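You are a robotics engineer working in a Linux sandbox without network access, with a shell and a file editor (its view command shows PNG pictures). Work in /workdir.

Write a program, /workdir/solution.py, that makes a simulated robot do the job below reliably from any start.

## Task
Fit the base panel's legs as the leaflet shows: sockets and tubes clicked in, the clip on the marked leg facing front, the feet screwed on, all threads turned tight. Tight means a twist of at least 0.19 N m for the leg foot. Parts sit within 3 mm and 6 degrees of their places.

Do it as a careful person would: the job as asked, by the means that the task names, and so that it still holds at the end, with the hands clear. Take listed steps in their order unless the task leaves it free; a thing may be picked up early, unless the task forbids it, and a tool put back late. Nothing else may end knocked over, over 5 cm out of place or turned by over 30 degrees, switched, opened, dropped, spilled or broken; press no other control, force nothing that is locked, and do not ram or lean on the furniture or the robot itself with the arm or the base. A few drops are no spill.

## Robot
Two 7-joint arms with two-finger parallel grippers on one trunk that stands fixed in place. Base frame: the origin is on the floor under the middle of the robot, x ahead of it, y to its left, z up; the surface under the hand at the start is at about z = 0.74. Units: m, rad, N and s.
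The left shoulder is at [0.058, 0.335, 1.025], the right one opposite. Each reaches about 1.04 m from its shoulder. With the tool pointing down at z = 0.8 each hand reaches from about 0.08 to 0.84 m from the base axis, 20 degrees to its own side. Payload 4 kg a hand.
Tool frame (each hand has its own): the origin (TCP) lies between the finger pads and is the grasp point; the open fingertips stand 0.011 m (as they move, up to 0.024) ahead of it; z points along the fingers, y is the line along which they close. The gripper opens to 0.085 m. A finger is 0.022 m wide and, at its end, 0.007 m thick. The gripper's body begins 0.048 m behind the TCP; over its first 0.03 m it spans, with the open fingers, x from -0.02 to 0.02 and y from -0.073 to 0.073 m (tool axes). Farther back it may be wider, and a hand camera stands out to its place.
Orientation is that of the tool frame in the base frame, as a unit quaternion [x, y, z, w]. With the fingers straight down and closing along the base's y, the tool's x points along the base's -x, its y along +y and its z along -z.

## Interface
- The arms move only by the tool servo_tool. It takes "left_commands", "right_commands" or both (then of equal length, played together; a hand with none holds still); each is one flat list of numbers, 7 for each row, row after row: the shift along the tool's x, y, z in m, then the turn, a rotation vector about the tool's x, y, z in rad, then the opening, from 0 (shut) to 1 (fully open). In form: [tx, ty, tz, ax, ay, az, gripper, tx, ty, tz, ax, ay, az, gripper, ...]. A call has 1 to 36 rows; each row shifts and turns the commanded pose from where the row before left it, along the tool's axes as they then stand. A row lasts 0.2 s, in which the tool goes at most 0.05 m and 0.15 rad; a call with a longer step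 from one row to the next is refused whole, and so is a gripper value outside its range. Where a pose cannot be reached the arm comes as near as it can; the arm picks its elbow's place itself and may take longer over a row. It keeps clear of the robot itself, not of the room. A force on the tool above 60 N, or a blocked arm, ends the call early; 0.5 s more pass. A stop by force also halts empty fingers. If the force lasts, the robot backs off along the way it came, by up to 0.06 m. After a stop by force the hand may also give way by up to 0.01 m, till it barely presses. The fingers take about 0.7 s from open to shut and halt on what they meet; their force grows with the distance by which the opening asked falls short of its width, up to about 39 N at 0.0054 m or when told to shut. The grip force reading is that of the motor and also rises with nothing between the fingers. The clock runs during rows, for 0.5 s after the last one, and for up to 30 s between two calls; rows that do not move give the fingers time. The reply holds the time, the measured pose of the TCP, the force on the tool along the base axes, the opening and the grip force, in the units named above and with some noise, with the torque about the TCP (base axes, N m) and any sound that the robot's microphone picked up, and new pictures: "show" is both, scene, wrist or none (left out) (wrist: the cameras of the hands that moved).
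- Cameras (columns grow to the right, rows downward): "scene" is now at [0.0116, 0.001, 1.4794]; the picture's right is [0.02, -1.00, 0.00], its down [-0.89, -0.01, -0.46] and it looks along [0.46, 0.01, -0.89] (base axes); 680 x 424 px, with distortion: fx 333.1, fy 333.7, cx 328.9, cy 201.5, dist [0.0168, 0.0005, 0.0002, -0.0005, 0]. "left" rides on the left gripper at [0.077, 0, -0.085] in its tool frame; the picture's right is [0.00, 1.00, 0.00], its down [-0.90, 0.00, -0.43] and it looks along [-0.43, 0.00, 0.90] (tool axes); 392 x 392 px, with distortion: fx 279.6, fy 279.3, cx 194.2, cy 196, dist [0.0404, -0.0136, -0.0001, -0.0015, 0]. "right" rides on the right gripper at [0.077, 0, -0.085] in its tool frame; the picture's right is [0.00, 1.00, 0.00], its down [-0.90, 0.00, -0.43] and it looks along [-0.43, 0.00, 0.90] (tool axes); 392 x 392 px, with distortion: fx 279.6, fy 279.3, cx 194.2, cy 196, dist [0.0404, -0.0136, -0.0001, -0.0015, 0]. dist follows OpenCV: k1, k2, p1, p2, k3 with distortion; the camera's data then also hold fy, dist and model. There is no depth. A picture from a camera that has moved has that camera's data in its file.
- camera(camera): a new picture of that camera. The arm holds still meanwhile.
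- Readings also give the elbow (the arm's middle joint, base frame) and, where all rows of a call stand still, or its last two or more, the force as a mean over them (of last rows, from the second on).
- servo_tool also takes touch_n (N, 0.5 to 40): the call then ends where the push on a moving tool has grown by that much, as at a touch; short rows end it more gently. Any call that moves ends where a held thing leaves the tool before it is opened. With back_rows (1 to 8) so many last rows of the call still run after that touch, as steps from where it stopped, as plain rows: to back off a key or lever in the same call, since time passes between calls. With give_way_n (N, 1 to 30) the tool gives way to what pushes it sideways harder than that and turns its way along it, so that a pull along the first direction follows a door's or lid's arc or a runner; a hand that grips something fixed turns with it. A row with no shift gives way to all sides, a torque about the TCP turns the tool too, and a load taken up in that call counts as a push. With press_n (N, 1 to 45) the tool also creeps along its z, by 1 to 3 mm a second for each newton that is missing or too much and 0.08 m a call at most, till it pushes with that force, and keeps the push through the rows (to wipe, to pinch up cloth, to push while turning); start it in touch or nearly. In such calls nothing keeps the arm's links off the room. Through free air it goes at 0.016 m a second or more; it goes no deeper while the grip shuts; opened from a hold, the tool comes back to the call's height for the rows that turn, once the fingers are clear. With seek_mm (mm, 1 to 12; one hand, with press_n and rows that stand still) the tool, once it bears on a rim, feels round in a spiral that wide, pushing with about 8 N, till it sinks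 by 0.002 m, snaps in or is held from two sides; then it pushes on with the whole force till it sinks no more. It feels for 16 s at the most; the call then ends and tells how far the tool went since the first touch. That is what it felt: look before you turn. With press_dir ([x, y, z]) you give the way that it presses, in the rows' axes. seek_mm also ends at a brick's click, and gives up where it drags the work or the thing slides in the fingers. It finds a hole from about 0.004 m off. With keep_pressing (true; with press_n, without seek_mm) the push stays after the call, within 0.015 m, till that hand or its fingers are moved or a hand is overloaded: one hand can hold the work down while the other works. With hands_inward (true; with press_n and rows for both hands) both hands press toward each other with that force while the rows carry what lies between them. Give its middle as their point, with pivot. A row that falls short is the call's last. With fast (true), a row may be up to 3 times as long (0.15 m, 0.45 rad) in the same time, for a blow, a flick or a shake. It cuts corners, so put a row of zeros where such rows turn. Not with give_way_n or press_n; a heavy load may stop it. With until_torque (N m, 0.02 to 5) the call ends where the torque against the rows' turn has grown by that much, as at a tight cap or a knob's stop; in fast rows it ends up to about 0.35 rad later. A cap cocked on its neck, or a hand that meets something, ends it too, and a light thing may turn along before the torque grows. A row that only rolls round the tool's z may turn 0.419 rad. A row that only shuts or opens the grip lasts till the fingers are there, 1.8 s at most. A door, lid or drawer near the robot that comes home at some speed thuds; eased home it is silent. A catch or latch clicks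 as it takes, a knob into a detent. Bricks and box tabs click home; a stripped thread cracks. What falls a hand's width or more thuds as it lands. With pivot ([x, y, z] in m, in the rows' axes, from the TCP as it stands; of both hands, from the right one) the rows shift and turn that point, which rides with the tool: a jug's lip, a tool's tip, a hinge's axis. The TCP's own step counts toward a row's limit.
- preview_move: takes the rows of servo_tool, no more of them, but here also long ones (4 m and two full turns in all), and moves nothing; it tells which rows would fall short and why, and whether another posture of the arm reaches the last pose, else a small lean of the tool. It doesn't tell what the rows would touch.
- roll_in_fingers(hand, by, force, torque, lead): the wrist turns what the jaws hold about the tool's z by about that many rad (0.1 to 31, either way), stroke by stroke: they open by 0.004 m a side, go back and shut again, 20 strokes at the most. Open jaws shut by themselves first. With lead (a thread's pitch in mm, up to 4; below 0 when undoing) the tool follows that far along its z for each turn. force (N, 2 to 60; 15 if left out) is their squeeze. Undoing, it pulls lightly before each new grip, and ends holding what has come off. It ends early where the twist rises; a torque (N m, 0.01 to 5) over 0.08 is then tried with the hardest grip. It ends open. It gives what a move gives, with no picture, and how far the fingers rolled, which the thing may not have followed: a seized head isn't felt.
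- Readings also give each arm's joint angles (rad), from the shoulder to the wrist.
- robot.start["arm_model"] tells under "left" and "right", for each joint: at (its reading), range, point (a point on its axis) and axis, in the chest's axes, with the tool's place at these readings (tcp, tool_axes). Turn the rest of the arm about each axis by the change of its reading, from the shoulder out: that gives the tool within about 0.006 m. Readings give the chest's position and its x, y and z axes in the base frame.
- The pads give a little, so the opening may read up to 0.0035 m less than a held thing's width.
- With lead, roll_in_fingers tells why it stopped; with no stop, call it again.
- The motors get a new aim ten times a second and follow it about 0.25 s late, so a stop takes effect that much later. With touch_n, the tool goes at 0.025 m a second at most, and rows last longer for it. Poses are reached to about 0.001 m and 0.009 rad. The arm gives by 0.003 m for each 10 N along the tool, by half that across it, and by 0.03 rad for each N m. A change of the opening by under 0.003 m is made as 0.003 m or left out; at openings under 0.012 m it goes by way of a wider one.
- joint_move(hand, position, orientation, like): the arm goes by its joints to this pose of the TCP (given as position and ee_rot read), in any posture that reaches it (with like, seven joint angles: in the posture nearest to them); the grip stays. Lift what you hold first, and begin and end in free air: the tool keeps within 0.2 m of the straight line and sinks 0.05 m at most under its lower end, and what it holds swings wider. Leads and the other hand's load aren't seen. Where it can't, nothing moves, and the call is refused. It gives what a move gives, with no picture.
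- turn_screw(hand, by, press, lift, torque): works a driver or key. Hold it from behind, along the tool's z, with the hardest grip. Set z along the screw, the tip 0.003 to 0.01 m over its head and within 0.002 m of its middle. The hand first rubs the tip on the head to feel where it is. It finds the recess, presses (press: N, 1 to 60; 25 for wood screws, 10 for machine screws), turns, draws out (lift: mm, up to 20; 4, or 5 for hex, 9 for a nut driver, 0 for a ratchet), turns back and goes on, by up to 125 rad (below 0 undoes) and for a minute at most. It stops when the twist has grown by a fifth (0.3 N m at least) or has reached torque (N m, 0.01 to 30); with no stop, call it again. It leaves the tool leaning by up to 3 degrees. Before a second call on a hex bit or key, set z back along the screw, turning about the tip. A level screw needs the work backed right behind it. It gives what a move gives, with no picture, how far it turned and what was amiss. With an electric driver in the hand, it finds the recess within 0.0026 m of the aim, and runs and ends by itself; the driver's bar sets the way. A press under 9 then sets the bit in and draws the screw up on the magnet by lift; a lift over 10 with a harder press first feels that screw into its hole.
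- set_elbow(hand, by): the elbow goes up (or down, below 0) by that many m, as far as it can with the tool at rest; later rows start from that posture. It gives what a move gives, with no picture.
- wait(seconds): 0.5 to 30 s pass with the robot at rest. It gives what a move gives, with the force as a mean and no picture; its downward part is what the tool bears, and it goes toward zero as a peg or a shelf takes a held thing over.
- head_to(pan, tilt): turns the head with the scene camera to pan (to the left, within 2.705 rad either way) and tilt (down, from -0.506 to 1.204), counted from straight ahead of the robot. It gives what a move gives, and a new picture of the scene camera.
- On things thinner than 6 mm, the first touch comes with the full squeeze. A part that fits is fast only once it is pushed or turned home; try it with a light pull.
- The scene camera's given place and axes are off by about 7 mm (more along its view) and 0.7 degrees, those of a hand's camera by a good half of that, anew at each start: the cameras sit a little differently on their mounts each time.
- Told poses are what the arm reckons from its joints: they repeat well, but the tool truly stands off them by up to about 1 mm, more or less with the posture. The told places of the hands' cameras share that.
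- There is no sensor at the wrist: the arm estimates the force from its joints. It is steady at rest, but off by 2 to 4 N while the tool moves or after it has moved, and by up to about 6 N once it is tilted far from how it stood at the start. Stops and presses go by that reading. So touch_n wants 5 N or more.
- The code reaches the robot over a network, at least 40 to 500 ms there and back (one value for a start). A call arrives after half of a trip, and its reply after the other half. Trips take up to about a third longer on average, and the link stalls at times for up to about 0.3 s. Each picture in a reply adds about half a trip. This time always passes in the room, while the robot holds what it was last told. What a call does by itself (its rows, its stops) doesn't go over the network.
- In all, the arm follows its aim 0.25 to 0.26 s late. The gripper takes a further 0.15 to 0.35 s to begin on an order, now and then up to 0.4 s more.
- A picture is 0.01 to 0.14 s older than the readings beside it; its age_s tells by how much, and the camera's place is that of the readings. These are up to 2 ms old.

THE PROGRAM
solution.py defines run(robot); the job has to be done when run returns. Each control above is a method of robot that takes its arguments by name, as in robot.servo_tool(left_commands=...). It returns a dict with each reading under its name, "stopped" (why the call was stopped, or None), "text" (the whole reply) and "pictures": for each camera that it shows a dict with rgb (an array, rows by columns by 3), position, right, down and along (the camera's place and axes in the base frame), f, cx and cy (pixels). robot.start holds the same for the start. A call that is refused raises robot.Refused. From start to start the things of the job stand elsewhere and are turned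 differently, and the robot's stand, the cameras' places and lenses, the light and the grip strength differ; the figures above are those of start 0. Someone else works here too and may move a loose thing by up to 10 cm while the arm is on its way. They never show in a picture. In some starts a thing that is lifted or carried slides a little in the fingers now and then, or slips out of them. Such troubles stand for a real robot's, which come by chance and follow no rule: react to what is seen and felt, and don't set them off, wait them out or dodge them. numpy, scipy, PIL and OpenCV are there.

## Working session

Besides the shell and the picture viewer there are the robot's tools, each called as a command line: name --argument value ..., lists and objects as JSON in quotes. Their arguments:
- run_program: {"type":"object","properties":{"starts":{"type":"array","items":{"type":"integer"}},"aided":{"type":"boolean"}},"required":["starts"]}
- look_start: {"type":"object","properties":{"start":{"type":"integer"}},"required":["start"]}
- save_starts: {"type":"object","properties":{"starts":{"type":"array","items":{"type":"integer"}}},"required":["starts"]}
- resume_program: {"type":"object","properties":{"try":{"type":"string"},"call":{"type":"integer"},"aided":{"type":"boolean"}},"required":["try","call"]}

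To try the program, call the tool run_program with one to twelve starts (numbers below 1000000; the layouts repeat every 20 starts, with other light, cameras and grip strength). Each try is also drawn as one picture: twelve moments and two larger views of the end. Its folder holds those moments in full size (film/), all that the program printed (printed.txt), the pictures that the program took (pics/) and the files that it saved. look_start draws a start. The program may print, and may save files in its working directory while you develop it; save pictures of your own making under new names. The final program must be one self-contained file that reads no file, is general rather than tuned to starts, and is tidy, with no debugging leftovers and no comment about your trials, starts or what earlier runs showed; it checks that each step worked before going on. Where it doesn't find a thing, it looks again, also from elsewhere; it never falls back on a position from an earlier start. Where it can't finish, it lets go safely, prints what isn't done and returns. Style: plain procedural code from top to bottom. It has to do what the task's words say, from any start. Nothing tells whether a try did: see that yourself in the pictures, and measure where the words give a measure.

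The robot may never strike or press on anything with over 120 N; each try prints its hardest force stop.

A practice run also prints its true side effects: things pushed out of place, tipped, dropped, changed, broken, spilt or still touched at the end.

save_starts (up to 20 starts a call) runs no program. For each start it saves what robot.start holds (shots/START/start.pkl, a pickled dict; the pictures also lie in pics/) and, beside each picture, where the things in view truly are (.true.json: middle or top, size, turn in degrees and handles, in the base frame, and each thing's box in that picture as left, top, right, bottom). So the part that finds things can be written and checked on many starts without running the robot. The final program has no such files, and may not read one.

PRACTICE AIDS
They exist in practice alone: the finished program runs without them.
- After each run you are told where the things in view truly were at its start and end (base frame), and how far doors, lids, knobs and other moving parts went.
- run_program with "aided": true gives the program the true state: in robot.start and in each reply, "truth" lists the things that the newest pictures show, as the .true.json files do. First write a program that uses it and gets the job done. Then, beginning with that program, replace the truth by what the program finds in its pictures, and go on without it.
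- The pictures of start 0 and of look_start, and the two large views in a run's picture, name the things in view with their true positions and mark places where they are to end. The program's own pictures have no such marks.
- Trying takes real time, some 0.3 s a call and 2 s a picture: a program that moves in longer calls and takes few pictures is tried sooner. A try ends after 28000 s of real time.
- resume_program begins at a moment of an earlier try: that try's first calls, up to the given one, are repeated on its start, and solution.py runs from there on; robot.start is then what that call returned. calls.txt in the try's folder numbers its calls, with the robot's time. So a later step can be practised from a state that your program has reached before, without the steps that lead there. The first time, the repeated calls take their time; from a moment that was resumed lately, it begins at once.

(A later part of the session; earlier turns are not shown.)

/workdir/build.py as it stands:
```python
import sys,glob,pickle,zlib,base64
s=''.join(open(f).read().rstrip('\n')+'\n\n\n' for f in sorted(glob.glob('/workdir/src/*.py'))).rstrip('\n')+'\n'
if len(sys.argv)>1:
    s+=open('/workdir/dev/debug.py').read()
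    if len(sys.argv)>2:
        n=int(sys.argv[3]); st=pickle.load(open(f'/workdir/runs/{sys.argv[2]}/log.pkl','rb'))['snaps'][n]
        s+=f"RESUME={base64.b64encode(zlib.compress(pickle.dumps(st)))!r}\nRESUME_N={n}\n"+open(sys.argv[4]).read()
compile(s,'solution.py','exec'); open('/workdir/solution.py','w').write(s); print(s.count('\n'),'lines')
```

```bash
cd /workdir && sed -n 411,432p runs/026_start44/trace.txt | sed 's/np.float64//g; s/array//g' | cut -c1-200; sed -n 125,175p src/f_reach.py
```

```text
 595 1453.5 !! set_in the hand has fallen short of its goal
 595 1453.5 !! fit_next the hand has fallen short of its goal
 595 1453.5 back_off
 596 1454.3    slide/play {} p [ 0.5728 -0.4472  0.9825] F [ 1.1 -0.9 -3.1] M [0.01 0.51 0.03] w 0.0576 j7 0.236 ['right hand out of reach, approached as far as the arm can: row 1 (row 1: joint 6 at i
 596 1454.3   off slide/play 4 [36.1  0.8 53.5] [-0.     0.006  0.   ] q0 [-0.159  1.007  0.054  0.567  0.07   2.054  0.234] q [-0.159  0.997  0.052  0.565  0.068  2.058  0.236] model [ 0.73 -0.37  2.
 596 1454.3 survey
 599 1462.9 surveyed foot [([0.239, -0.38, 0.77], (0.86), 0), ([0.368, -0.498, 0.773], (0.76), 0)] true [([0.241, -0.381, 0.764], 0), ([0.264, -0.631, 1.059], 37), ([0.37, -0.499, 0.767], 0)]
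 600 1466.1 put_down
 603 1473.4    slide/play {'touch_n': 6} p [ 0.6099 -0.4229  0.7885] F [3.4 0.3 0.4] M [-0.11  0.7   0.64] w 0.0576 j7 1.916 ["stopped in row 7 (right hand): the force on the tool changed by as much a
 605 1476.0 ===== foot loose fff cpu 221
 614 1502.9 examine foot [ 0.239 -0.38   0.77 ] [('foot', (0.88), 'err [-0.3  0.9  0.8] tilt 0.4/0')] true (([ 0.241, -0.381,  0.764]), 0)
 614 1502.9 take right [ 0.61   -0.42    0.7698] tilt 0 leg 1 cost 0.0
 615 1511.9 go calls 1 q [ 0.171  0.752  0.73   1.473 -0.614  1.108 -1.656] model [ 0.56 -0.27  1.   -2.35]
 616 1511.9 locate 1 merit 0.95 err [-0.3  0.8  0.9] tilt 0.1/0 n 3
 618 1516.8 locate 2 merit 0.96 err [0.  0.8 0.9] tilt 0.1/0 n 3
 622 1522.9    slide/play {'touch_n': 8} p [ 0.6098 -0.4195  0.7898] F [ 2.5 -0.4 -0.5] M [0.03 0.47 0.16] w 0.0721 j7 -0.239 []
 623 1524.8 grip slant 0 lean 0 w 0.0576 f 42.6 [-0.1647  0.4137  0.8029]
 625 1526.6 see_grip d [ 1.1 -0.2 -0.4] [ 0.   0.7 -1. ] err [ 0.9 -0.6 -1.1] tilt 0.4/0
 625 1526.6 set_in 1 0
 626 1531.1 hover slant 1 [-0.022  0.021  0.051]
 627 1531.1 see_grip d [ 0.5 -0.2 -0.3] [ 0.   0.1 -1.8] err [ 0.2 -0.6 -1.4] tilt 0.1/1
 627 1531.1 panel d [0.4 0.6] -0.0 err [-0.1  0.5] -0.4
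    (lean0, twist0), (lean1, twist1) = lean_and_twist(start), lean_and_twist(end)
    twist = wrap(twist1 - twist0) + 2 * np.pi * turns
    count = max(norm((end - start)[:3, 3]) / step, (abs(twist) + norm(lean1 - lean0)) / 0.14)
    share = np.linspace(0, 1, int(count) + 2)[1:, None]
    return frame(turn(lean0 + share * (lean1 - lean0)) @ turn(UP * (twist0 + share * twist)) @ DOWN,
                 start[:3, 3] + share * (end - start)[:3, 3])


def within_reach(hand, tools):
    """The tool poses, moved level toward or away from the shoulder where they lie out of reach."""
    span = wrist_span(hand, tools)
    level = norm(span[:, :2], axis=1)
    limits = [np.sqrt(np.maximum(limit ** 2 - span[:, 2] ** 2, 0.03)) for limit in (NEAREST, FARTHEST)]
    tools = tools.copy()
    tools[:, :2, 3] += span[:, :2] * (np.clip(level, *limits) / level - 1)[:, None]
    return tools


def find_route(hand, start, goal, roll, balls):
    """The easiest free way for the tool: straight, or up, across and down, if need be by an easy posture."""
    things = obstacles()
    margin = min(0.015, clearance(balls, np.array([start, goal]), things).min() - 0.003)
    top, best = max(start[2, 3], goal[2, 3]), (np.inf, None)
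    heights = [None] + [top + rise for rise in (0, 0.04, 0.08, 0.13, 0.2)]
    for by_hub, height in itertools.product((False, True), heights):
        ends = [end if height is None else shift(z=height - end[2, 3]) @ end for end in (start, goal)]
        for turns in (0, -1, 1):
            across = glide(*ends, turns)
            if by_hub:
                hub = shift(0.42, 0.2 * SIDE[hand], across[len(across) // 2, 2, 3])
                hub = hub @ spin(lean_and_twist(across[len(across) // 2])[1]) @ frame(DOWN)
                across = np.concatenate([glide(ends[0], hub), glide(hub, ends[1])])
            path = np.concatenate([glide(start, ends[0]), ends[:1], across, ends[1:], glide(ends[1], goal)])
            path = np.concatenate([within_reach(hand, path[:-1]), [goal]])
            rolls = np.unwrap(posture(hand, np.concatenate([[start], path]))[3])
            rolls += roll - rolls[0] - wrap(roll - rolls[0])
            cost = 0.02 * len(path) + np.minimum(strain(hand, path, any_roll=True), 6).max()
            cost += 30 * max(np.abs(rolls[3:]).max() - max(2.8, abs(rolls[0])), 0)
            if cost < best[0] and abs(rolls[-1]) < np.pi:
                gaps = clearance(balls, path, things)
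                cost += ramp(gaps, 0.035, 0.015).sum() * 0.05
                if cost < best[0] and gaps.min() > margin:
                    best = (cost, path)
    return best[1] if best[0] < 12 else None
```

```bash
cd /workdir && rm -rf src_bak3 && cp -r src src_bak3 && python build.py d && cat > dev/judge.py <<'EOF'
import sys,re,glob
# prints setbacks of runs
for d in sorted(glob.glob('/workdir/runs/'+sys.argv[1]+'_*')):
    print(d.split('/')[-1], ' | '.join(l.strip().replace('Setback: ','') for l in open(d+'/printed.txt'))[:400])
EOF
ls runs/028_start42
```

```text
2085 lines
calls.txt
film
film.png
log.pkl
pics
printed.txt
solution.py
trace.txt
```

run_program --starts '[32,33,34,35,36,37,38,39,47,52,69,70]' --aided true

```text
start 32: the program ran to its end; ended at 1741 s after 696 calls; force stops 0; side effects: none; picture: runs/029_start32/film.png
truly, at the start (base frame, m): unit base panel middle [0.349, 0.085, 0.749], turned -91.0 degrees; leg clip middle [0.461, 0.506, 0.751], turned -108.0 degrees; leg socket middle [0.28, 0.406, 0.761], turned -89.0 degrees; leg tube middle [0.494, 0.324, 0.756], turned -12.0 degrees; leg foot middle [0.612, -0.205, 0.764], turned -48.0 degrees; leg socket middle [0.282, 0.321, 0.761], turned -89.0 degrees; leg tube middle [0.47, -0.216, 0.756], turned 100.0 degrees; leg foot middle [0.292, -0.368, 0.764], turned 144.0 degrees; leg socket middle [0.365, 0.407, 0.761], turned -89.0 degrees; leg tube middle [0.482, 0.413, 0.756], turned -147.0 degrees; leg foot middle [0.392, -0.386, 0.764], turned 159.0 degrees; leg socket middle [0.367, 0.322, 0.761], turned -89.0 degrees; leg tube middle [0.531, -0.355, 0.756], turned 145.0 degrees; leg foot middle [0.372, -0.248, 0.767], turned -90.0 degrees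; foot board middle [0.33, -0.205, 0.752], turned -90.0 degrees; leaflet middle [0.738, 0.153, 0.873], turned -108.0 degrees
truly, at the end (base frame, m): unit base panel middle [0.388, 0.069, 0.749], turned -106.0 degrees; leg clip middle [0.329, 0.225, 0.797], turned -104.0 degrees; leg socket middle [0.511, 0.174, 0.767], turned -106.0 degrees; leg tube middle [0.264, -0.036, 0.813], turned 6.0 degrees; leg foot middle [0.511, 0.174, 0.865], turned 131.0 degrees; leg socket middle [0.338, 0.223, 0.767], turned -106.0 degrees; leg tube middle [0.338, 0.223, 0.813], turned 19.0 degrees; leg foot middle [0.264, -0.036, 0.865], turned -172.0 degrees; leg socket middle [0.264, -0.036, 0.767], turned 75.0 degrees; leg tube middle [0.511, 0.174, 0.813], turned -15.0 degrees; leg foot middle [0.437, -0.086, 0.865], turned 15.0 degrees; leg socket middle [0.437, -0.086, 0.767], turned -106.0 degrees; leg tube middle [0.437, -0.086, 0.813], turned 126.0 degrees; leg foot middle [0.338, 0.223, 0.865], turned 7.0 degrees; socket board middle [0.324, 0.364, 0.746], turned -89.0 degrees
Setback: the socket has slipped out of the fingers.
Setback: the tube is not where it was.
Setback: no foot is in sight and in reach.
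Setback: the fingers have missed the foot.
All sockets, tubes, the clip and the feet are fitted.
fitted 13 t 1740.5 calls 696

start 33: the program ran to its end; ended at 1629 s after 574 calls; force stops 0; side effects: none; picture: runs/029_start33/film.png
truly, at the start (base frame, m): unit base panel middle [0.427, 0.028, 0.749], turned -91.0 degrees; leg clip middle [0.595, 0.447, 0.751], turned -111.0 degrees; leg socket middle [0.326, 0.386, 0.761], turned -97.0 degrees; leg tube middle [0.511, 0.26, 0.79], turned -92.0 degrees; leg foot middle [0.303, -0.247, 0.765], turned 111.0 degrees; leg socket middle [0.316, 0.302, 0.761], turned -97.0 degrees; leg tube middle [0.585, -0.214, 0.756], turned 154.0 degrees; leg foot middle [0.348, -0.425, 0.764], turned -161.0 degrees; leg socket middle [0.411, 0.376, 0.761], turned -97.0 degrees; leg tube middle [0.518, 0.323, 0.756], turned 179.0 degrees; leg foot middle [0.438, -0.227, 0.767], turned -90.0 degrees; leg socket middle [0.401, 0.292, 0.761], turned -97.0 degrees; leg tube middle [0.545, -0.311, 0.79], turned -86.0 degrees; leg foot middle [0.448, -0.362, 0.765], turned 48.0 degrees; foot board middle [0.395, -0.27, 0.752], turned -90.0 degrees; leaflet middle [0.72, 0.127, 0.873], turned -95.0 degrees
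truly, at the end (base frame, m): unit base panel middle [0.422, 0.019, 0.749], turned -94.0 degrees; leg clip middle [0.331, 0.16, 0.797], turned -94.0 degrees; leg socket middle [0.341, 0.159, 0.767], turned -92.0 degrees; leg tube middle [0.324, -0.11, 0.813], turned 27.0 degrees; leg foot middle [0.52, 0.148, 0.865], turned -118.0 degrees; leg socket middle [0.52, 0.148, 0.767], turned 86.0 degrees; leg tube middle [0.503, -0.122, 0.813], turned 176.0 degrees; leg foot middle [0.341, 0.159, 0.865], turned -44.0 degrees; leg socket middle [0.324, -0.11, 0.767], turned -94.0 degrees; leg tube middle [0.341, 0.159, 0.813], turned 50.0 degrees; leg foot middle [0.503, -0.122, 0.865], turned 138.0 degrees; leg socket middle [0.503, -0.122, 0.767], turned -94.0 degrees; leg tube middle [0.52, 0.148, 0.813], turned -166.0 degrees; leg foot middle [0.324, -0.11, 0.865], turned 124.0 degrees; socket board middle [0.363, 0.339, 0.746], turned -97.0 degrees
Setback: the fingers have missed the tube.
Setback: no foot is in sight and in reach.
All sockets, tubes, the clip and the feet are fitted.
fitted 13 t 1628.5 calls 574

start 34: the program ran to its end; ended at 1467 s after 552 calls; force stops 0; side effects: none; picture: runs/029_start34/film.png
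truly, at the start (base frame, m): unit base panel middle [0.406, -0.08, 0.749], turned -93.0 degrees; leg clip middle [0.606, 0.335, 0.751], turned 42.0 degrees; leg socket middle [0.337, 0.32, 0.761], turned -103.0 degrees; leg tube middle [0.642, 0.163, 0.756], turned -95.0 degrees; leg foot middle [0.305, -0.361, 0.767], turned -82.0 degrees; leg socket middle [0.317, 0.238, 0.761], turned -103.0 degrees; leg tube middle [0.566, -0.308, 0.79], turned -99.0 degrees; leg foot middle [0.297, -0.519, 0.759], turned -144.0 degrees; leg socket middle [0.419, 0.301, 0.761], turned -103.0 degrees; leg tube middle [0.585, 0.202, 0.79], turned -80.0 degrees; leg foot middle [0.513, -0.386, 0.764], turned -111.0 degrees; leg socket middle [0.4, 0.218, 0.761], turned -103.0 degrees; leg tube middle [0.499, -0.308, 0.79], turned -104.0 degrees; leg foot middle [0.52, -0.529, 0.764], turned 158.0 degrees; leaflet middle [0.726, -0.194, 0.873], turned -93.0 degrees; foot board middle [0.353, -0.397, 0.752], turned -82.0 degrees
truly, at the end (base frame, m): unit base panel middle [0.396, -0.087, 0.749], turned -98.0 degrees; leg clip middle [0.315, 0.058, 0.797], turned -79.0 degrees; leg socket middle [0.325, 0.059, 0.767], turned -98.0 degrees; leg tube middle [0.503, 0.035, 0.813], turned 118.0 degrees; leg foot middle [0.289, -0.209, 0.865], turned 15.0 degrees; leg socket middle [0.467, -0.232, 0.767], turned -98.0 degrees; leg tube middle [0.289, -0.209, 0.813], turned 7.0 degrees; leg foot middle [0.503, 0.035, 0.865], turned -95.0 degrees; leg socket middle [0.503, 0.035, 0.767], turned -98.0 degrees; leg tube middle [0.467, -0.232, 0.813], turned 40.0 degrees; leg foot middle [0.325, 0.059, 0.865], turned 77.0 degrees; leg socket middle [0.289, -0.209, 0.767], turned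 -98.0 degrees; leg tube middle [0.325, 0.059, 0.813], turned 21.0 degrees; leg foot middle [0.467, -0.232, 0.865], turned -90.0 degrees; foot board middle [0.353, -0.397, 0.752], turned -82.0 degrees
All sockets, tubes, the clip and the feet are fitted.
fitted 13 t 1466.9 calls 552

start 35: the program ran to its end; ended at 1558 s after 623 calls; force stops 0; side effects: none; picture: runs/029_start35/film.png
truly, at the start (base frame, m): unit base panel middle [0.448, -0.008, 0.749], turned 0.0 degrees; leg clip middle [0.495, 0.372, 0.751], turned -106.0 degrees; leg socket middle [0.289, 0.292, 0.761], turned -81.0 degrees; leg tube middle [0.542, 0.197, 0.756], turned 1.0 degrees; leg foot middle [0.455, -0.524, 0.764], turned -34.0 degrees; leg socket middle [0.302, 0.208, 0.761], turned -81.0 degrees; leg tube middle [0.561, -0.222, 0.756], turned -147.0 degrees; leg foot middle [0.341, -0.383, 0.767], turned -70.0 degrees; leg socket middle [0.373, 0.305, 0.761], turned -81.0 degrees; leg tube middle [0.644, 0.196, 0.79], turned -67.0 degrees; leg foot middle [0.392, -0.274, 0.767], turned -70.0 degrees; leg socket middle [0.386, 0.221, 0.761], turned -81.0 degrees; leg tube middle [0.57, -0.45, 0.756], turned 151.0 degrees; leg foot middle [0.313, -0.494, 0.764], turned -173.0 degrees; foot board middle [0.366, -0.328, 0.752], turned -70.0 degrees; leaflet middle [0.785, -0.109, 0.873], turned -97.0 degrees
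truly, at the end (base frame, m): unit base panel middle [0.448, -0.009, 0.749], turned 0.0 degrees; leg clip middle [0.312, -0.108, 0.797], turned 0.0 degrees; leg socket middle [0.583, -0.1, 0.767], turned 180.0 degrees; leg tube middle [0.313, -0.098, 0.813], turned -97.0 degrees; leg foot middle [0.314, 0.082, 0.865], turned -8.0 degrees; leg socket middle [0.584, 0.08, 0.767], turned -1.0 degrees; leg tube middle [0.583, -0.1, 0.813], turned -76.0 degrees; leg foot middle [0.584, 0.08, 0.865], turned 6.0 degrees; leg socket middle [0.313, -0.098, 0.767], turned 180.0 degrees; leg tube middle [0.584, 0.08, 0.813], turned -7.0 degrees; leg foot middle [0.313, -0.098, 0.865], turned -37.0 degrees; leg socket middle [0.314, 0.082, 0.767], turned 180.0 degrees; leg tube middle [0.314, 0.082, 0.813], turned 48.0 degrees; leg foot middle [0.583, -0.1, 0.865], turned 113.0 degrees; foot board middle [0.366, -0.328, 0.752], turned -70.0 degrees
Setback: no tube is in sight and in reach.
Setback: the clip is not home.
Setback: the panel is not where it was.
Setback: the panel is not where it was.
All sockets, tubes, the clip and the feet are fitted.
fitted 13 t 1557.4 calls 623

start 36: the program ran to its end; ended at 1310 s after 512 calls; force stops 0; side effects: none; picture: runs/029_start36/film.png
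truly, at the start (base frame, m): unit base panel middle [0.422, -0.012, 0.749], turned -95.0 degrees; leg clip middle [0.575, 0.39, 0.751], turned 66.0 degrees; leg socket middle [0.335, 0.353, 0.761], turned -108.0 degrees; leg tube middle [0.525, 0.24, 0.79], turned -72.0 degrees; leg foot middle [0.282, -0.306, 0.767], turned -90.0 degrees; leg socket middle [0.309, 0.272, 0.761], turned -108.0 degrees; leg tube middle [0.612, -0.26, 0.79], turned -98.0 degrees; leg foot middle [0.282, -0.391, 0.767], turned -90.0 degrees; leg socket middle [0.416, 0.327, 0.761], turned -108.0 degrees; leg tube middle [0.563, 0.296, 0.79], turned -95.0 degrees; leg foot middle [0.633, -0.331, 0.764], turned 17.0 degrees; leg socket middle [0.39, 0.246, 0.761], turned -108.0 degrees; leg tube middle [0.522, -0.337, 0.756], turned -157.0 degrees; leg foot middle [0.532, -0.446, 0.764], turned 170.0 degrees; foot board middle [0.324, -0.348, 0.752], turned -90.0 degrees; socket board middle [0.363, 0.3, 0.746], turned -108.0 degrees
truly, at the end (base frame, m): unit base panel middle [0.423, -0.012, 0.749], turned -95.0 degrees; leg clip middle [0.336, 0.131, 0.797], turned -95.0 degrees; leg socket middle [0.345, 0.13, 0.767], turned -95.0 degrees; leg tube middle [0.501, -0.155, 0.813], turned -140.0 degrees; leg foot middle [0.321, -0.138, 0.865], turned 48.0 degrees; leg socket middle [0.321, -0.138, 0.767], turned -95.0 degrees; leg tube middle [0.345, 0.13, 0.813], turned 19.0 degrees; leg foot middle [0.345, 0.13, 0.865], turned -72.0 degrees; leg socket middle [0.525, 0.114, 0.767], turned -95.0 degrees; leg tube middle [0.525, 0.114, 0.813], turned 164.0 degrees; leg foot middle [0.525, 0.114, 0.865], turned 129.0 degrees; leg socket middle [0.501, -0.155, 0.767], turned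 -95.0 degrees; leg tube middle [0.321, -0.138, 0.813], turned -95.0 degrees; leg foot middle [0.501, -0.155, 0.865], turned 76.0 degrees; foot board middle [0.324, -0.348, 0.752], turned -90.0 degrees
Setback: the clip is not home.
All sockets, tubes, the clip and the feet are fitted.
fitted 13 t 1310.1 calls 512

start 37: the program ran to its end; ended at 1655 s after 562 calls; force stops 0; side effects: none; picture: runs/029_start37/film.png
truly, at the start (base frame, m): unit base panel middle [0.492, 0.037, 0.749], turned -90.0 degrees; leg clip middle [0.596, 0.395, 0.751], turned -53.0 degrees; leg socket middle [0.31, 0.392, 0.761], turned -93.0 degrees; leg tube middle [0.628, 0.292, 0.79], turned -71.0 degrees; leg foot middle [0.336, -0.22, 0.767], turned -92.0 degrees; leg socket middle [0.305, 0.307, 0.761], turned -93.0 degrees; leg tube middle [0.529, -0.198, 0.756], turned 149.0 degrees; leg foot middle [0.369, -0.43, 0.764], turned 106.0 degrees; leg socket middle [0.395, 0.387, 0.761], turned -93.0 degrees; leg tube middle [0.568, 0.304, 0.79], turned -68.0 degrees; leg foot middle [0.702, -0.277, 0.764], turned 148.0 degrees; leg socket middle [0.39, 0.302, 0.761], turned -93.0 degrees; leg tube middle [0.531, -0.254, 0.756], turned 133.0 degrees; leg foot middle [0.526, -0.359, 0.764], turned 60.0 degrees; socket board middle [0.35, 0.347, 0.746], turned -93.0 degrees; leaflet middle [0.779, 0.032, 0.873], turned -93.0 degrees
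truly, at the end (base frame, m): unit base panel middle [0.492, 0.037, 0.749], turned -90.0 degrees; leg clip middle [0.393, 0.173, 0.797], turned -90.0 degrees; leg socket middle [0.403, 0.172, 0.767], turned -90.0 degrees; leg tube middle [0.582, -0.098, 0.813], turned 127.0 degrees; leg foot middle [0.583, 0.172, 0.865], turned -8.0 degrees; leg socket middle [0.402, -0.098, 0.767], turned -90.0 degrees; leg tube middle [0.583, 0.172, 0.813], turned 60.0 degrees; leg foot middle [0.402, -0.098, 0.865], turned 128.0 degrees; leg socket middle [0.582, -0.098, 0.767], turned -90.0 degrees; leg tube middle [0.402, -0.098, 0.813], turned -161.0 degrees; leg foot middle [0.582, -0.098, 0.865], turned 73.0 degrees; leg socket middle [0.583, 0.172, 0.767], turned 90.0 degrees; leg tube middle [0.403, 0.172, 0.813], turned 37.0 degrees; leg foot middle [0.403, 0.172, 0.865], turned 173.0 degrees; socket board middle [0.35, 0.347, 0.746], turned -93.0 degrees
Setback: the clip is not home.
All sockets, tubes, the clip and the feet are fitted.
fitted 13 t 1654.8 calls 562

start 38: the program ran to its end; ended at 1553 s after 555 calls; force stops 0; side effects: none; picture: runs/029_start38/film.png
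truly, at the start (base frame, m): unit base panel middle [0.458, -0.004, 0.749], turned -92.0 degrees; leg clip middle [0.566, 0.396, 0.751], turned -98.0 degrees; leg socket middle [0.359, 0.334, 0.761], turned -94.0 degrees; leg tube middle [0.539, 0.228, 0.79], turned -103.0 degrees; leg foot middle [0.324, -0.27, 0.767], turned -88.0 degrees; leg socket middle [0.353, 0.249, 0.761], turned -94.0 degrees; leg tube middle [0.572, -0.244, 0.756], turned 168.0 degrees; leg foot middle [0.348, -0.476, 0.764], turned 22.0 degrees; leg socket middle [0.444, 0.327, 0.761], turned -94.0 degrees; leg tube middle [0.562, 0.288, 0.79], turned -81.0 degrees; leg foot middle [0.731, -0.302, 0.764], turned -80.0 degrees; leg socket middle [0.438, 0.243, 0.761], turned -94.0 degrees; leg tube middle [0.566, -0.316, 0.756], turned 0.0 degrees; leg foot middle [0.572, -0.443, 0.764], turned -41.0 degrees; leaflet middle [0.736, 0.036, 0.873], turned -91.0 degrees; foot board middle [0.368, -0.311, 0.752], turned -88.0 degrees
truly, at the end (base frame, m): unit base panel middle [0.454, -0.012, 0.749], turned -95.0 degrees; leg clip middle [0.365, 0.13, 0.797], turned -92.0 degrees; leg socket middle [0.375, 0.129, 0.767], turned 87.0 degrees; leg tube middle [0.353, -0.14, 0.813], turned 98.0 degrees; leg foot middle [0.554, 0.115, 0.865], turned 176.0 degrees; leg socket middle [0.554, 0.115, 0.767], turned -94.0 degrees; leg tube middle [0.554, 0.115, 0.813], turned 83.0 degrees; leg foot middle [0.353, -0.14, 0.865], turned 10.0 degrees; leg socket middle [0.353, -0.14, 0.767], turned -95.0 degrees; leg tube middle [0.375, 0.129, 0.813], turned -75.0 degrees; leg foot middle [0.533, -0.154, 0.865], turned -94.0 degrees; leg socket middle [0.533, -0.154, 0.767], turned -94.0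 degrees; leg tube middle [0.533, -0.154, 0.813], turned -103.0 degrees; leg foot middle [0.375, 0.129, 0.865], turned 78.0 degrees
Setback: no foot is in sight and in reach.
All sockets, tubes, the clip and the feet are fitted.
fitted 13 t 1552.7 calls 555

start 39: the program ran to its end; ended at 1530 s after 553 calls; force stops 0; side effects: none; picture: runs/029_start39/film.png
truly, at the start (base frame, m): unit base panel middle [0.402, 0.084, 0.749], turned -80.0 degrees; leg clip middle [0.576, 0.481, 0.751], turned -119.0 degrees; leg socket middle [0.294, 0.451, 0.761], turned -88.0 degrees; leg tube middle [0.551, 0.326, 0.79], turned -78.0 degrees; leg foot middle [0.303, -0.177, 0.767], turned -90.0 degrees; leg socket middle [0.297, 0.366, 0.761], turned -88.0 degrees; leg tube middle [0.482, -0.163, 0.79], turned -81.0 degrees; leg foot middle [0.424, -0.364, 0.764], turned -35.0 degrees; leg socket middle [0.379, 0.454, 0.761], turned -88.0 degrees; leg tube middle [0.459, 0.395, 0.79], turned -125.0 degrees; leg foot middle [0.292, -0.398, 0.764], turned 155.0 degrees; leg socket middle [0.382, 0.369, 0.761], turned -88.0 degrees; leg tube middle [0.479, -0.254, 0.756], turned 130.0 degrees; leg foot middle [0.579, -0.28, 0.764], turned -118.0 degrees; leaflet middle [0.712, 0.015, 0.873], turned -94.0 degrees; foot board middle [0.345, -0.22, 0.752], turned -90.0 degrees
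truly, at the end (base frame, m): unit base panel middle [0.402, 0.084, 0.749], turned -81.0 degrees; leg clip middle [0.282, 0.201, 0.797], turned -80.0 degrees; leg socket middle [0.335, -0.064, 0.767], turned 99.0 degrees; leg tube middle [0.512, -0.035, 0.813], turned -164.0 degrees; leg foot middle [0.469, 0.232, 0.865], turned 54.0 degrees; leg socket middle [0.292, 0.203, 0.767], turned 99.0 degrees; leg tube middle [0.469, 0.232, 0.813], turned 51.0 degrees; leg foot middle [0.292, 0.203, 0.865], turned 100.0 degrees; leg socket middle [0.512, -0.035, 0.767], turned -81.0 degrees; leg tube middle [0.292, 0.203, 0.813], turned 172.0 degrees; leg foot middle [0.512, -0.035, 0.865], turned 151.0 degrees; leg socket middle [0.469, 0.232, 0.767], turned 98.0 degrees; leg tube middle [0.335, -0.064, 0.813], turned -92.0 degrees; leg foot middle [0.335, -0.064, 0.865], turned -156.0 degrees; socket board middle [0.338, 0.41, 0.746], turned -88.0 degrees
Setback: the socket has slipped out of the fingers.
Setback: the foot has slipped out of the fingers.
All sockets, tubes, the clip and the feet are fitted.
fitted 13 t 1529.9 calls 553

start 47: the program ran to its end; ended at 1576 s after 587 calls; force stops 0; side effects: none; picture: runs/029_start47/film.png
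truly, at the start (base frame, m): unit base panel middle [0.486, 0.04, 0.749], turned -88.0 degrees; leg clip middle [0.57, 0.458, 0.751], turned -48.0 degrees; leg socket middle [0.317, 0.39, 0.761], turned -76.0 degrees; leg tube middle [0.613, 0.304, 0.79], turned -59.0 degrees; leg foot middle [0.455, -0.425, 0.764], turned 57.0 degrees; leg socket middle [0.337, 0.308, 0.761], turned -76.0 degrees; leg tube middle [0.605, -0.197, 0.79], turned -73.0 degrees; leg foot middle [0.318, -0.364, 0.759], turned -11.0 degrees; leg socket middle [0.399, 0.41, 0.761], turned -76.0 degrees; leg tube middle [0.622, 0.37, 0.79], turned -99.0 degrees; leg foot middle [0.494, -0.205, 0.759], turned -95.0 degrees; leg socket middle [0.419, 0.328, 0.761], turned -76.0 degrees; leg tube middle [0.691, -0.346, 0.756], turned -12.0 degrees; leg foot middle [0.545, -0.305, 0.764], turned -44.0 degrees; foot board middle [0.376, -0.253, 0.752], turned -90.0 degrees; socket board middle [0.368, 0.359, 0.746], turned -76.0 degrees
truly, at the end (base frame, m): unit base panel middle [0.486, 0.041, 0.749], turned -88.0 degrees; leg clip middle [0.383, 0.172, 0.797], turned -88.0 degrees; leg socket middle [0.401, -0.097, 0.767], turned -88.0 degrees; leg tube middle [0.392, 0.173, 0.813], turned 20.0 degrees; leg foot middle [0.572, 0.178, 0.865], turned 2.0 degrees; leg socket middle [0.392, 0.173, 0.767], turned -88.0 degrees; leg tube middle [0.581, -0.091, 0.813], turned 160.0 degrees; leg foot middle [0.392, 0.173, 0.865], turned 118.0 degrees; leg socket middle [0.581, -0.091, 0.767], turned -88.0 degrees; leg tube middle [0.572, 0.178, 0.813], turned -168.0 degrees; leg foot middle [0.581, -0.091, 0.865], turned 11.0 degrees; leg socket middle [0.572, 0.178, 0.767], turned 92.0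 degrees; leg tube middle [0.401, -0.097, 0.813], turned 27.0 degrees; leg foot middle [0.401, -0.097, 0.865], turned -20.0 degrees; socket board middle [0.368, 0.359, 0.746], turned -76.0 degrees
Setback: the tube is not where it was.
Setback: the clip is not home.
All sockets, tubes, the clip and the feet are fitted.
fitted 13 t 1576.0 calls 587

start 52: the program ran to its end; ended at 1756 s after 638 calls; force stops 0; side effects: none; picture: runs/029_start52/film.png
truly, at the start (base frame, m): unit base panel middle [0.349, 0.085, 0.749], turned -91.0 degrees; leg clip middle [0.461, 0.506, 0.751], turned -108.0 degrees; leg socket middle [0.28, 0.406, 0.761], turned -89.0 degrees; leg tube middle [0.494, 0.324, 0.756], turned -12.0 degrees; leg foot middle [0.612, -0.205, 0.764], turned -48.0 degrees; leg socket middle [0.282, 0.321, 0.761], turned -89.0 degrees; leg tube middle [0.47, -0.216, 0.756], turned 100.0 degrees; leg foot middle [0.292, -0.368, 0.764], turned 144.0 degrees; leg socket middle [0.365, 0.407, 0.761], turned -89.0 degrees; leg tube middle [0.482, 0.413, 0.756], turned -147.0 degrees; leg foot middle [0.392, -0.386, 0.764], turned 159.0 degrees; leg socket middle [0.367, 0.322, 0.761], turned -89.0 degrees; leg tube middle [0.531, -0.355, 0.756], turned 145.0 degrees; leg foot middle [0.372, -0.248, 0.767], turned -90.0 degrees; foot board middle [0.33, -0.205, 0.752], turned -90.0 degrees; socket board middle [0.324, 0.364, 0.746], turned -89.0 degrees
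truly, at the end (base frame, m): unit base panel middle [0.351, 0.083, 0.749], turned -91.0 degrees; leg clip middle [0.254, 0.22, 0.797], turned -92.0 degrees; leg socket middle [0.259, -0.051, 0.767], turned 89.0 degrees; leg tube middle [0.259, -0.051, 0.813], turned 21.0 degrees; leg foot middle [0.443, 0.217, 0.865], turned 73.0 degrees; leg socket middle [0.263, 0.219, 0.767], turned -91.0 degrees; leg tube middle [0.263, 0.219, 0.813], turned 35.0 degrees; leg foot middle [0.259, -0.051, 0.865], turned 43.0 degrees; leg socket middle [0.443, 0.217, 0.767], turned -91.0 degrees; leg tube middle [0.443, 0.217, 0.813], turned -2.0 degrees; leg foot middle [0.439, -0.053, 0.865], turned 52.0 degrees; leg socket middle [0.439, -0.053, 0.767], turned -91.0 degrees; leg tube middle [0.439, -0.053, 0.813], turned 38.0 degrees; leg foot middle [0.263, 0.219, 0.865], turned 67.0 degrees; socket board middle [0.324, 0.364, 0.746], turned -89.0 degrees
Setback: no foot is in sight and in reach.
All sockets, tubes, the clip and the feet are fitted.
fitted 13 t 1756.1 calls 638

start 69: the program ran to its end; ended at 1527 s after 625 calls; force stops 0; side effects: none; picture: runs/029_start69/film.png
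truly, at the start (base frame, m): unit base panel middle [0.365, 0.027, 0.749], turned -95.0 degrees; leg clip middle [0.361, 0.462, 0.751], turned -117.0 degrees; leg socket middle [0.261, 0.374, 0.761], turned -97.0 degrees; leg tube middle [0.51, 0.282, 0.756], turned -161.0 degrees; leg foot middle [0.498, -0.399, 0.764], turned 116.0 degrees; leg socket middle [0.25, 0.29, 0.761], turned -97.0 degrees; leg tube middle [0.485, -0.224, 0.79], turned -124.0 degrees; leg foot middle [0.377, -0.426, 0.764], turned 110.0 degrees; leg socket middle [0.345, 0.364, 0.761], turned -97.0 degrees; leg tube middle [0.467, 0.359, 0.756], turned -10.0 degrees; leg foot middle [0.374, -0.226, 0.767], turned -90.0 degrees; leg socket middle [0.334, 0.279, 0.761], turned -97.0 degrees; leg tube middle [0.52, -0.285, 0.79], turned -105.0 degrees; leg foot middle [0.656, -0.255, 0.764], turned -29.0 degrees; foot board middle [0.332, -0.268, 0.752], turned -90.0 degrees; socket board middle [0.298, 0.327, 0.746], turned -97.0 degrees
truly, at the end (base frame, m): unit base panel middle [0.375, 0.019, 0.749], turned -99.0 degrees; leg clip middle [0.3, 0.163, 0.797], turned -59.0 degrees; leg socket middle [0.265, -0.1, 0.767], turned 81.0 degrees; leg tube middle [0.486, 0.138, 0.813], turned 36.0 degrees; leg foot middle [0.308, 0.167, 0.865], turned -122.0 degrees; leg socket middle [0.308, 0.167, 0.767], turned 81.0 degrees; leg tube middle [0.442, -0.129, 0.813], turned 166.0 degrees; leg foot middle [0.486, 0.138, 0.865], turned 110.0 degrees; leg socket middle [0.486, 0.138, 0.767], turned -99.0 degrees; leg tube middle [0.308, 0.167, 0.813], turned 115.0 degrees; leg foot middle [0.265, -0.1, 0.865], turned -53.0 degrees; leg socket middle [0.442, -0.129, 0.767], turned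 -99.0 degrees; leg tube middle [0.265, -0.1, 0.813], turned -2.0 degrees; leg foot middle [0.442, -0.129, 0.865], turned -122.0 degrees; socket board middle [0.298, 0.327, 0.746], turned -97.0 degrees
Setback: the tube has slipped out of the fingers.
All sockets, tubes, the clip and the feet are fitted.
fitted 13 t 1526.9 calls 625

start 70: the program ran to its end; ended at 1669 s after 617 calls; force stops 0; side effects: none; picture: runs/029_start70/film.png
truly, at the start (base frame, m): unit base panel middle [0.387, 0.016, 0.749], turned -91.0 degrees; leg clip middle [0.486, 0.456, 0.751], turned -66.0 degrees; leg socket middle [0.274, 0.379, 0.761], turned -90.0 degrees; leg tube middle [0.494, 0.267, 0.756], turned 106.0 degrees; leg foot middle [0.464, -0.282, 0.759], turned -58.0 degrees; leg socket middle [0.274, 0.294, 0.761], turned -90.0 degrees; leg tube middle [0.49, -0.213, 0.757], turned 122.0 degrees; leg foot middle [0.246, -0.3, 0.764], turned 14.0 degrees; leg socket middle [0.359, 0.38, 0.761], turned -90.0 degrees; leg tube middle [0.512, 0.362, 0.756], turned 167.0 degrees; leg foot middle [0.248, -0.394, 0.764], turned 175.0 degrees; leg socket middle [0.359, 0.295, 0.761], turned -90.0 degrees; leg tube middle [0.593, -0.383, 0.756], turned 111.0 degrees; leg foot middle [0.502, -0.391, 0.764], turned 155.0 degrees; foot board middle [0.345, -0.27, 0.752], turned -90.0 degrees; socket board middle [0.316, 0.337, 0.746], turned -90.0 degrees
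truly, at the end (base frame, m): unit base panel middle [0.39, 0.018, 0.749], turned -92.0 degrees; leg clip middle [0.294, 0.156, 0.797], turned -92.0 degrees; leg socket middle [0.304, 0.156, 0.767], turned 88.0 degrees; leg tube middle [0.484, 0.151, 0.813], turned 45.0 degrees; leg foot middle [0.476, -0.119, 0.865], turned 71.0 degrees; leg socket middle [0.296, -0.114, 0.767], turned -92.0 degrees; leg tube middle [0.304, 0.156, 0.813], turned 68.0 degrees; leg foot middle [0.296, -0.114, 0.865], turned -75.0 degrees; leg socket middle [0.484, 0.151, 0.767], turned -92.0 degrees; leg tube middle [0.296, -0.114, 0.813], turned 14.0 degrees; leg foot middle [0.304, 0.156, 0.865], turned -67.0 degrees; leg socket middle [0.476, -0.119, 0.767], turned -92.0 degrees; leg tube middle [0.476, -0.119, 0.813], turned 31.0 degrees; leg foot middle [0.484, 0.151, 0.865], turned 155.0 degrees; socket board middle [0.316, 0.337, 0.746], turned -90.0 degrees
Setback: the clip is not home.
All sockets, tubes, the clip and the feet are fitted.
fitted 13 t 1668.7 calls 617
```

```bash
cd /workdir; for s in 34 69 32 38; do echo "--- $s"; grep -E "standing clip|===== (foot|clip)|set_in [0-9]|panel d|feels_tight True" runs/029_start$s/trace.txt | sed 's/np.float64//g; s/array//g' | awk '/===== clip/{on=1} on' | cut -c1-120 | awk '!/panel d/ || /panel d.* -?[1-9][0-9]*\.[0-9] err/' ; done
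```

```text
--- 34
 275  640.0 ===== clip loose cfff cpu 72
 289  668.0 set_in 2 0
 299  690.6 standing clip 2 left z 0.2 yaw -1.4 true z 0.797 yaw -1.0
 299  690.6 ===== foot loose fff cpu 73
 322  753.0 set_in 0 210
 364  903.4 feels_tight True idle 0.09 M 0.85 {('foot', 0): (0.0)}
 367  906.6 ===== foot loose fff cpu 80
 387  956.0 set_in 1 210
 431 1101.5 feels_tight True idle 0.14 M 0.92 {('foot', 1): (0.2)}
 434 1104.4 ===== foot loose ff cpu 85
 445 1127.2 set_in 2 285
 479 1263.7 feels_tight True idle 0.16 M 1.00 {}
 482 1266.7 panel d [-11.1  -6.6] -4.5 err [-0.4  0.3] 0.4
 482 1266.7 ===== foot loose f cpu 88
 493 1285.3 set_in 3 15
 539 1435.2 feels_tight True idle 0.08 M 0.88 {('foot', 3): (0.1)}
 547 1453.0 standing clip 2 left None true z 0.797 yaw 19.0
 549 1458.1 standing clip 2 left None true z 0.797 yaw 19.0
--- 69
 336  698.1 ===== clip loose cffff cpu 58
 350  725.0 set_in 2 0
 359  738.6 set_in 2 0
 368  752.5 standing clip 2 left z -0.0 yaw -0.2 true z 0.797 yaw 0.0
 368  752.5 ===== foot loose ffff cpu 59
 418  887.4 set_in 0 210
 453 1020.2 feels_tight True idle -0.05 M 0.85 {}
 456 1023.0 ===== foot loose fff cpu 74
 467 1044.5 set_in 1 0
 505 1179.5 feels_tight True idle -0.03 M 0.99 {('foot', 1): (0.0)}
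 508 1182.3 ===== foot loose ff cpu 78
 519 1202.5 set_in 2 0
 561 1342.9 feels_tight True idle -0.05 M 0.92 {('foot', 2): (0.1)}
 564 1345.6 ===== foot loose f cpu 81
 575 1364.1 set_in 3 315
 612 1495.7 feels_tight True idle 0.00 M 0.74 {}
 615 1498.4 panel d [ 9.7 -7.8] -4.5 err [-0.3  0.4] -0.2
 620 1513.1 standing clip 2 left None true z 0.797 yaw 40.0
 622 1517.9 standing clip 2 left None true z 0.797 yaw 40.0
--- 32
 392  875.9 ===== clip loose cf cpu 74
 403  896.5 set_in 2 0
 412  913.5 standing clip 2 left z -0.3 yaw -1.9 true z 0.797 yaw -2.0
 412  913.5 ===== foot loose f cpu 75
 423  932.4 set_in 0 285
 469 1088.1 feels_tight True idle 0.04 M 0.88 {('foot', 0): (0.0)}
 472 1091.0 ===== foot loose  cpu 78
 504 1187.0 ===== foot loose fff cpu 87
 515 1209.7 set_in 1 30
 551 1352.4 feels_tight True idle 0.01 M 0.84 {('foot', 1): (0.0)}
 554 1355.5 ===== foot loose ff cpu 90
 565 1376.6 set_in 2 210
 612 1521.2 feels_tight True idle 0.08 M 0.86 {('foot', 2): (1.8)}
 615 1524.1 ===== foot loose f cpu 94
 626 1546.9 set_in 3 210
 688 1714.8 feels_tight True idle 0.08 M 0.94 {('foot', 3): (0.2)}
 693 1722.2 standing clip 2 left z 0.8 yaw 2.3 true z 0.797 yaw 2.0
--- 38
 288  697.7 ===== clip loose cfff cpu 56
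 302  732.0 set_in 2 0
 311  750.7 standing clip 2 left z -0.6 yaw 2.4 true z 0.797 yaw 2.0
 311  750.7 ===== foot loose fff cpu 57
 325  785.1 set_in 1 75
 362  931.1 feels_tight True idle 0.17 M 1.13 {('foot', 1): (0.0)}
 365  934.6 ===== foot loose ff cpu 59
 376  955.7 set_in 2 210
 410 1099.8 feels_tight True idle 0.19 M 1.18 {('foot', 2): (0.0)}
 413 1103.1 ===== foot loose f cpu 62
 424 1128.4 set_in 3 90
 468 1285.5 feels_tight True idle 0.15 M 0.97 {('foot', 3): (0.2)}
 471 1289.0 ===== foot loose  cpu 63
 485 1332.2 ===== foot loose f cpu 67
 496 1355.2 set_in 0 0
 542 1518.9 feels_tight True idle 0.22 M 1.20 {('foot', 0): (0.0)}
 550 1538.1 standing clip 2 left None true z 0.797 yaw 3.0
 552 1543.6 standing clip 2 left z -0.6 yaw 2.6 true z 0.797 yaw 3.0
```

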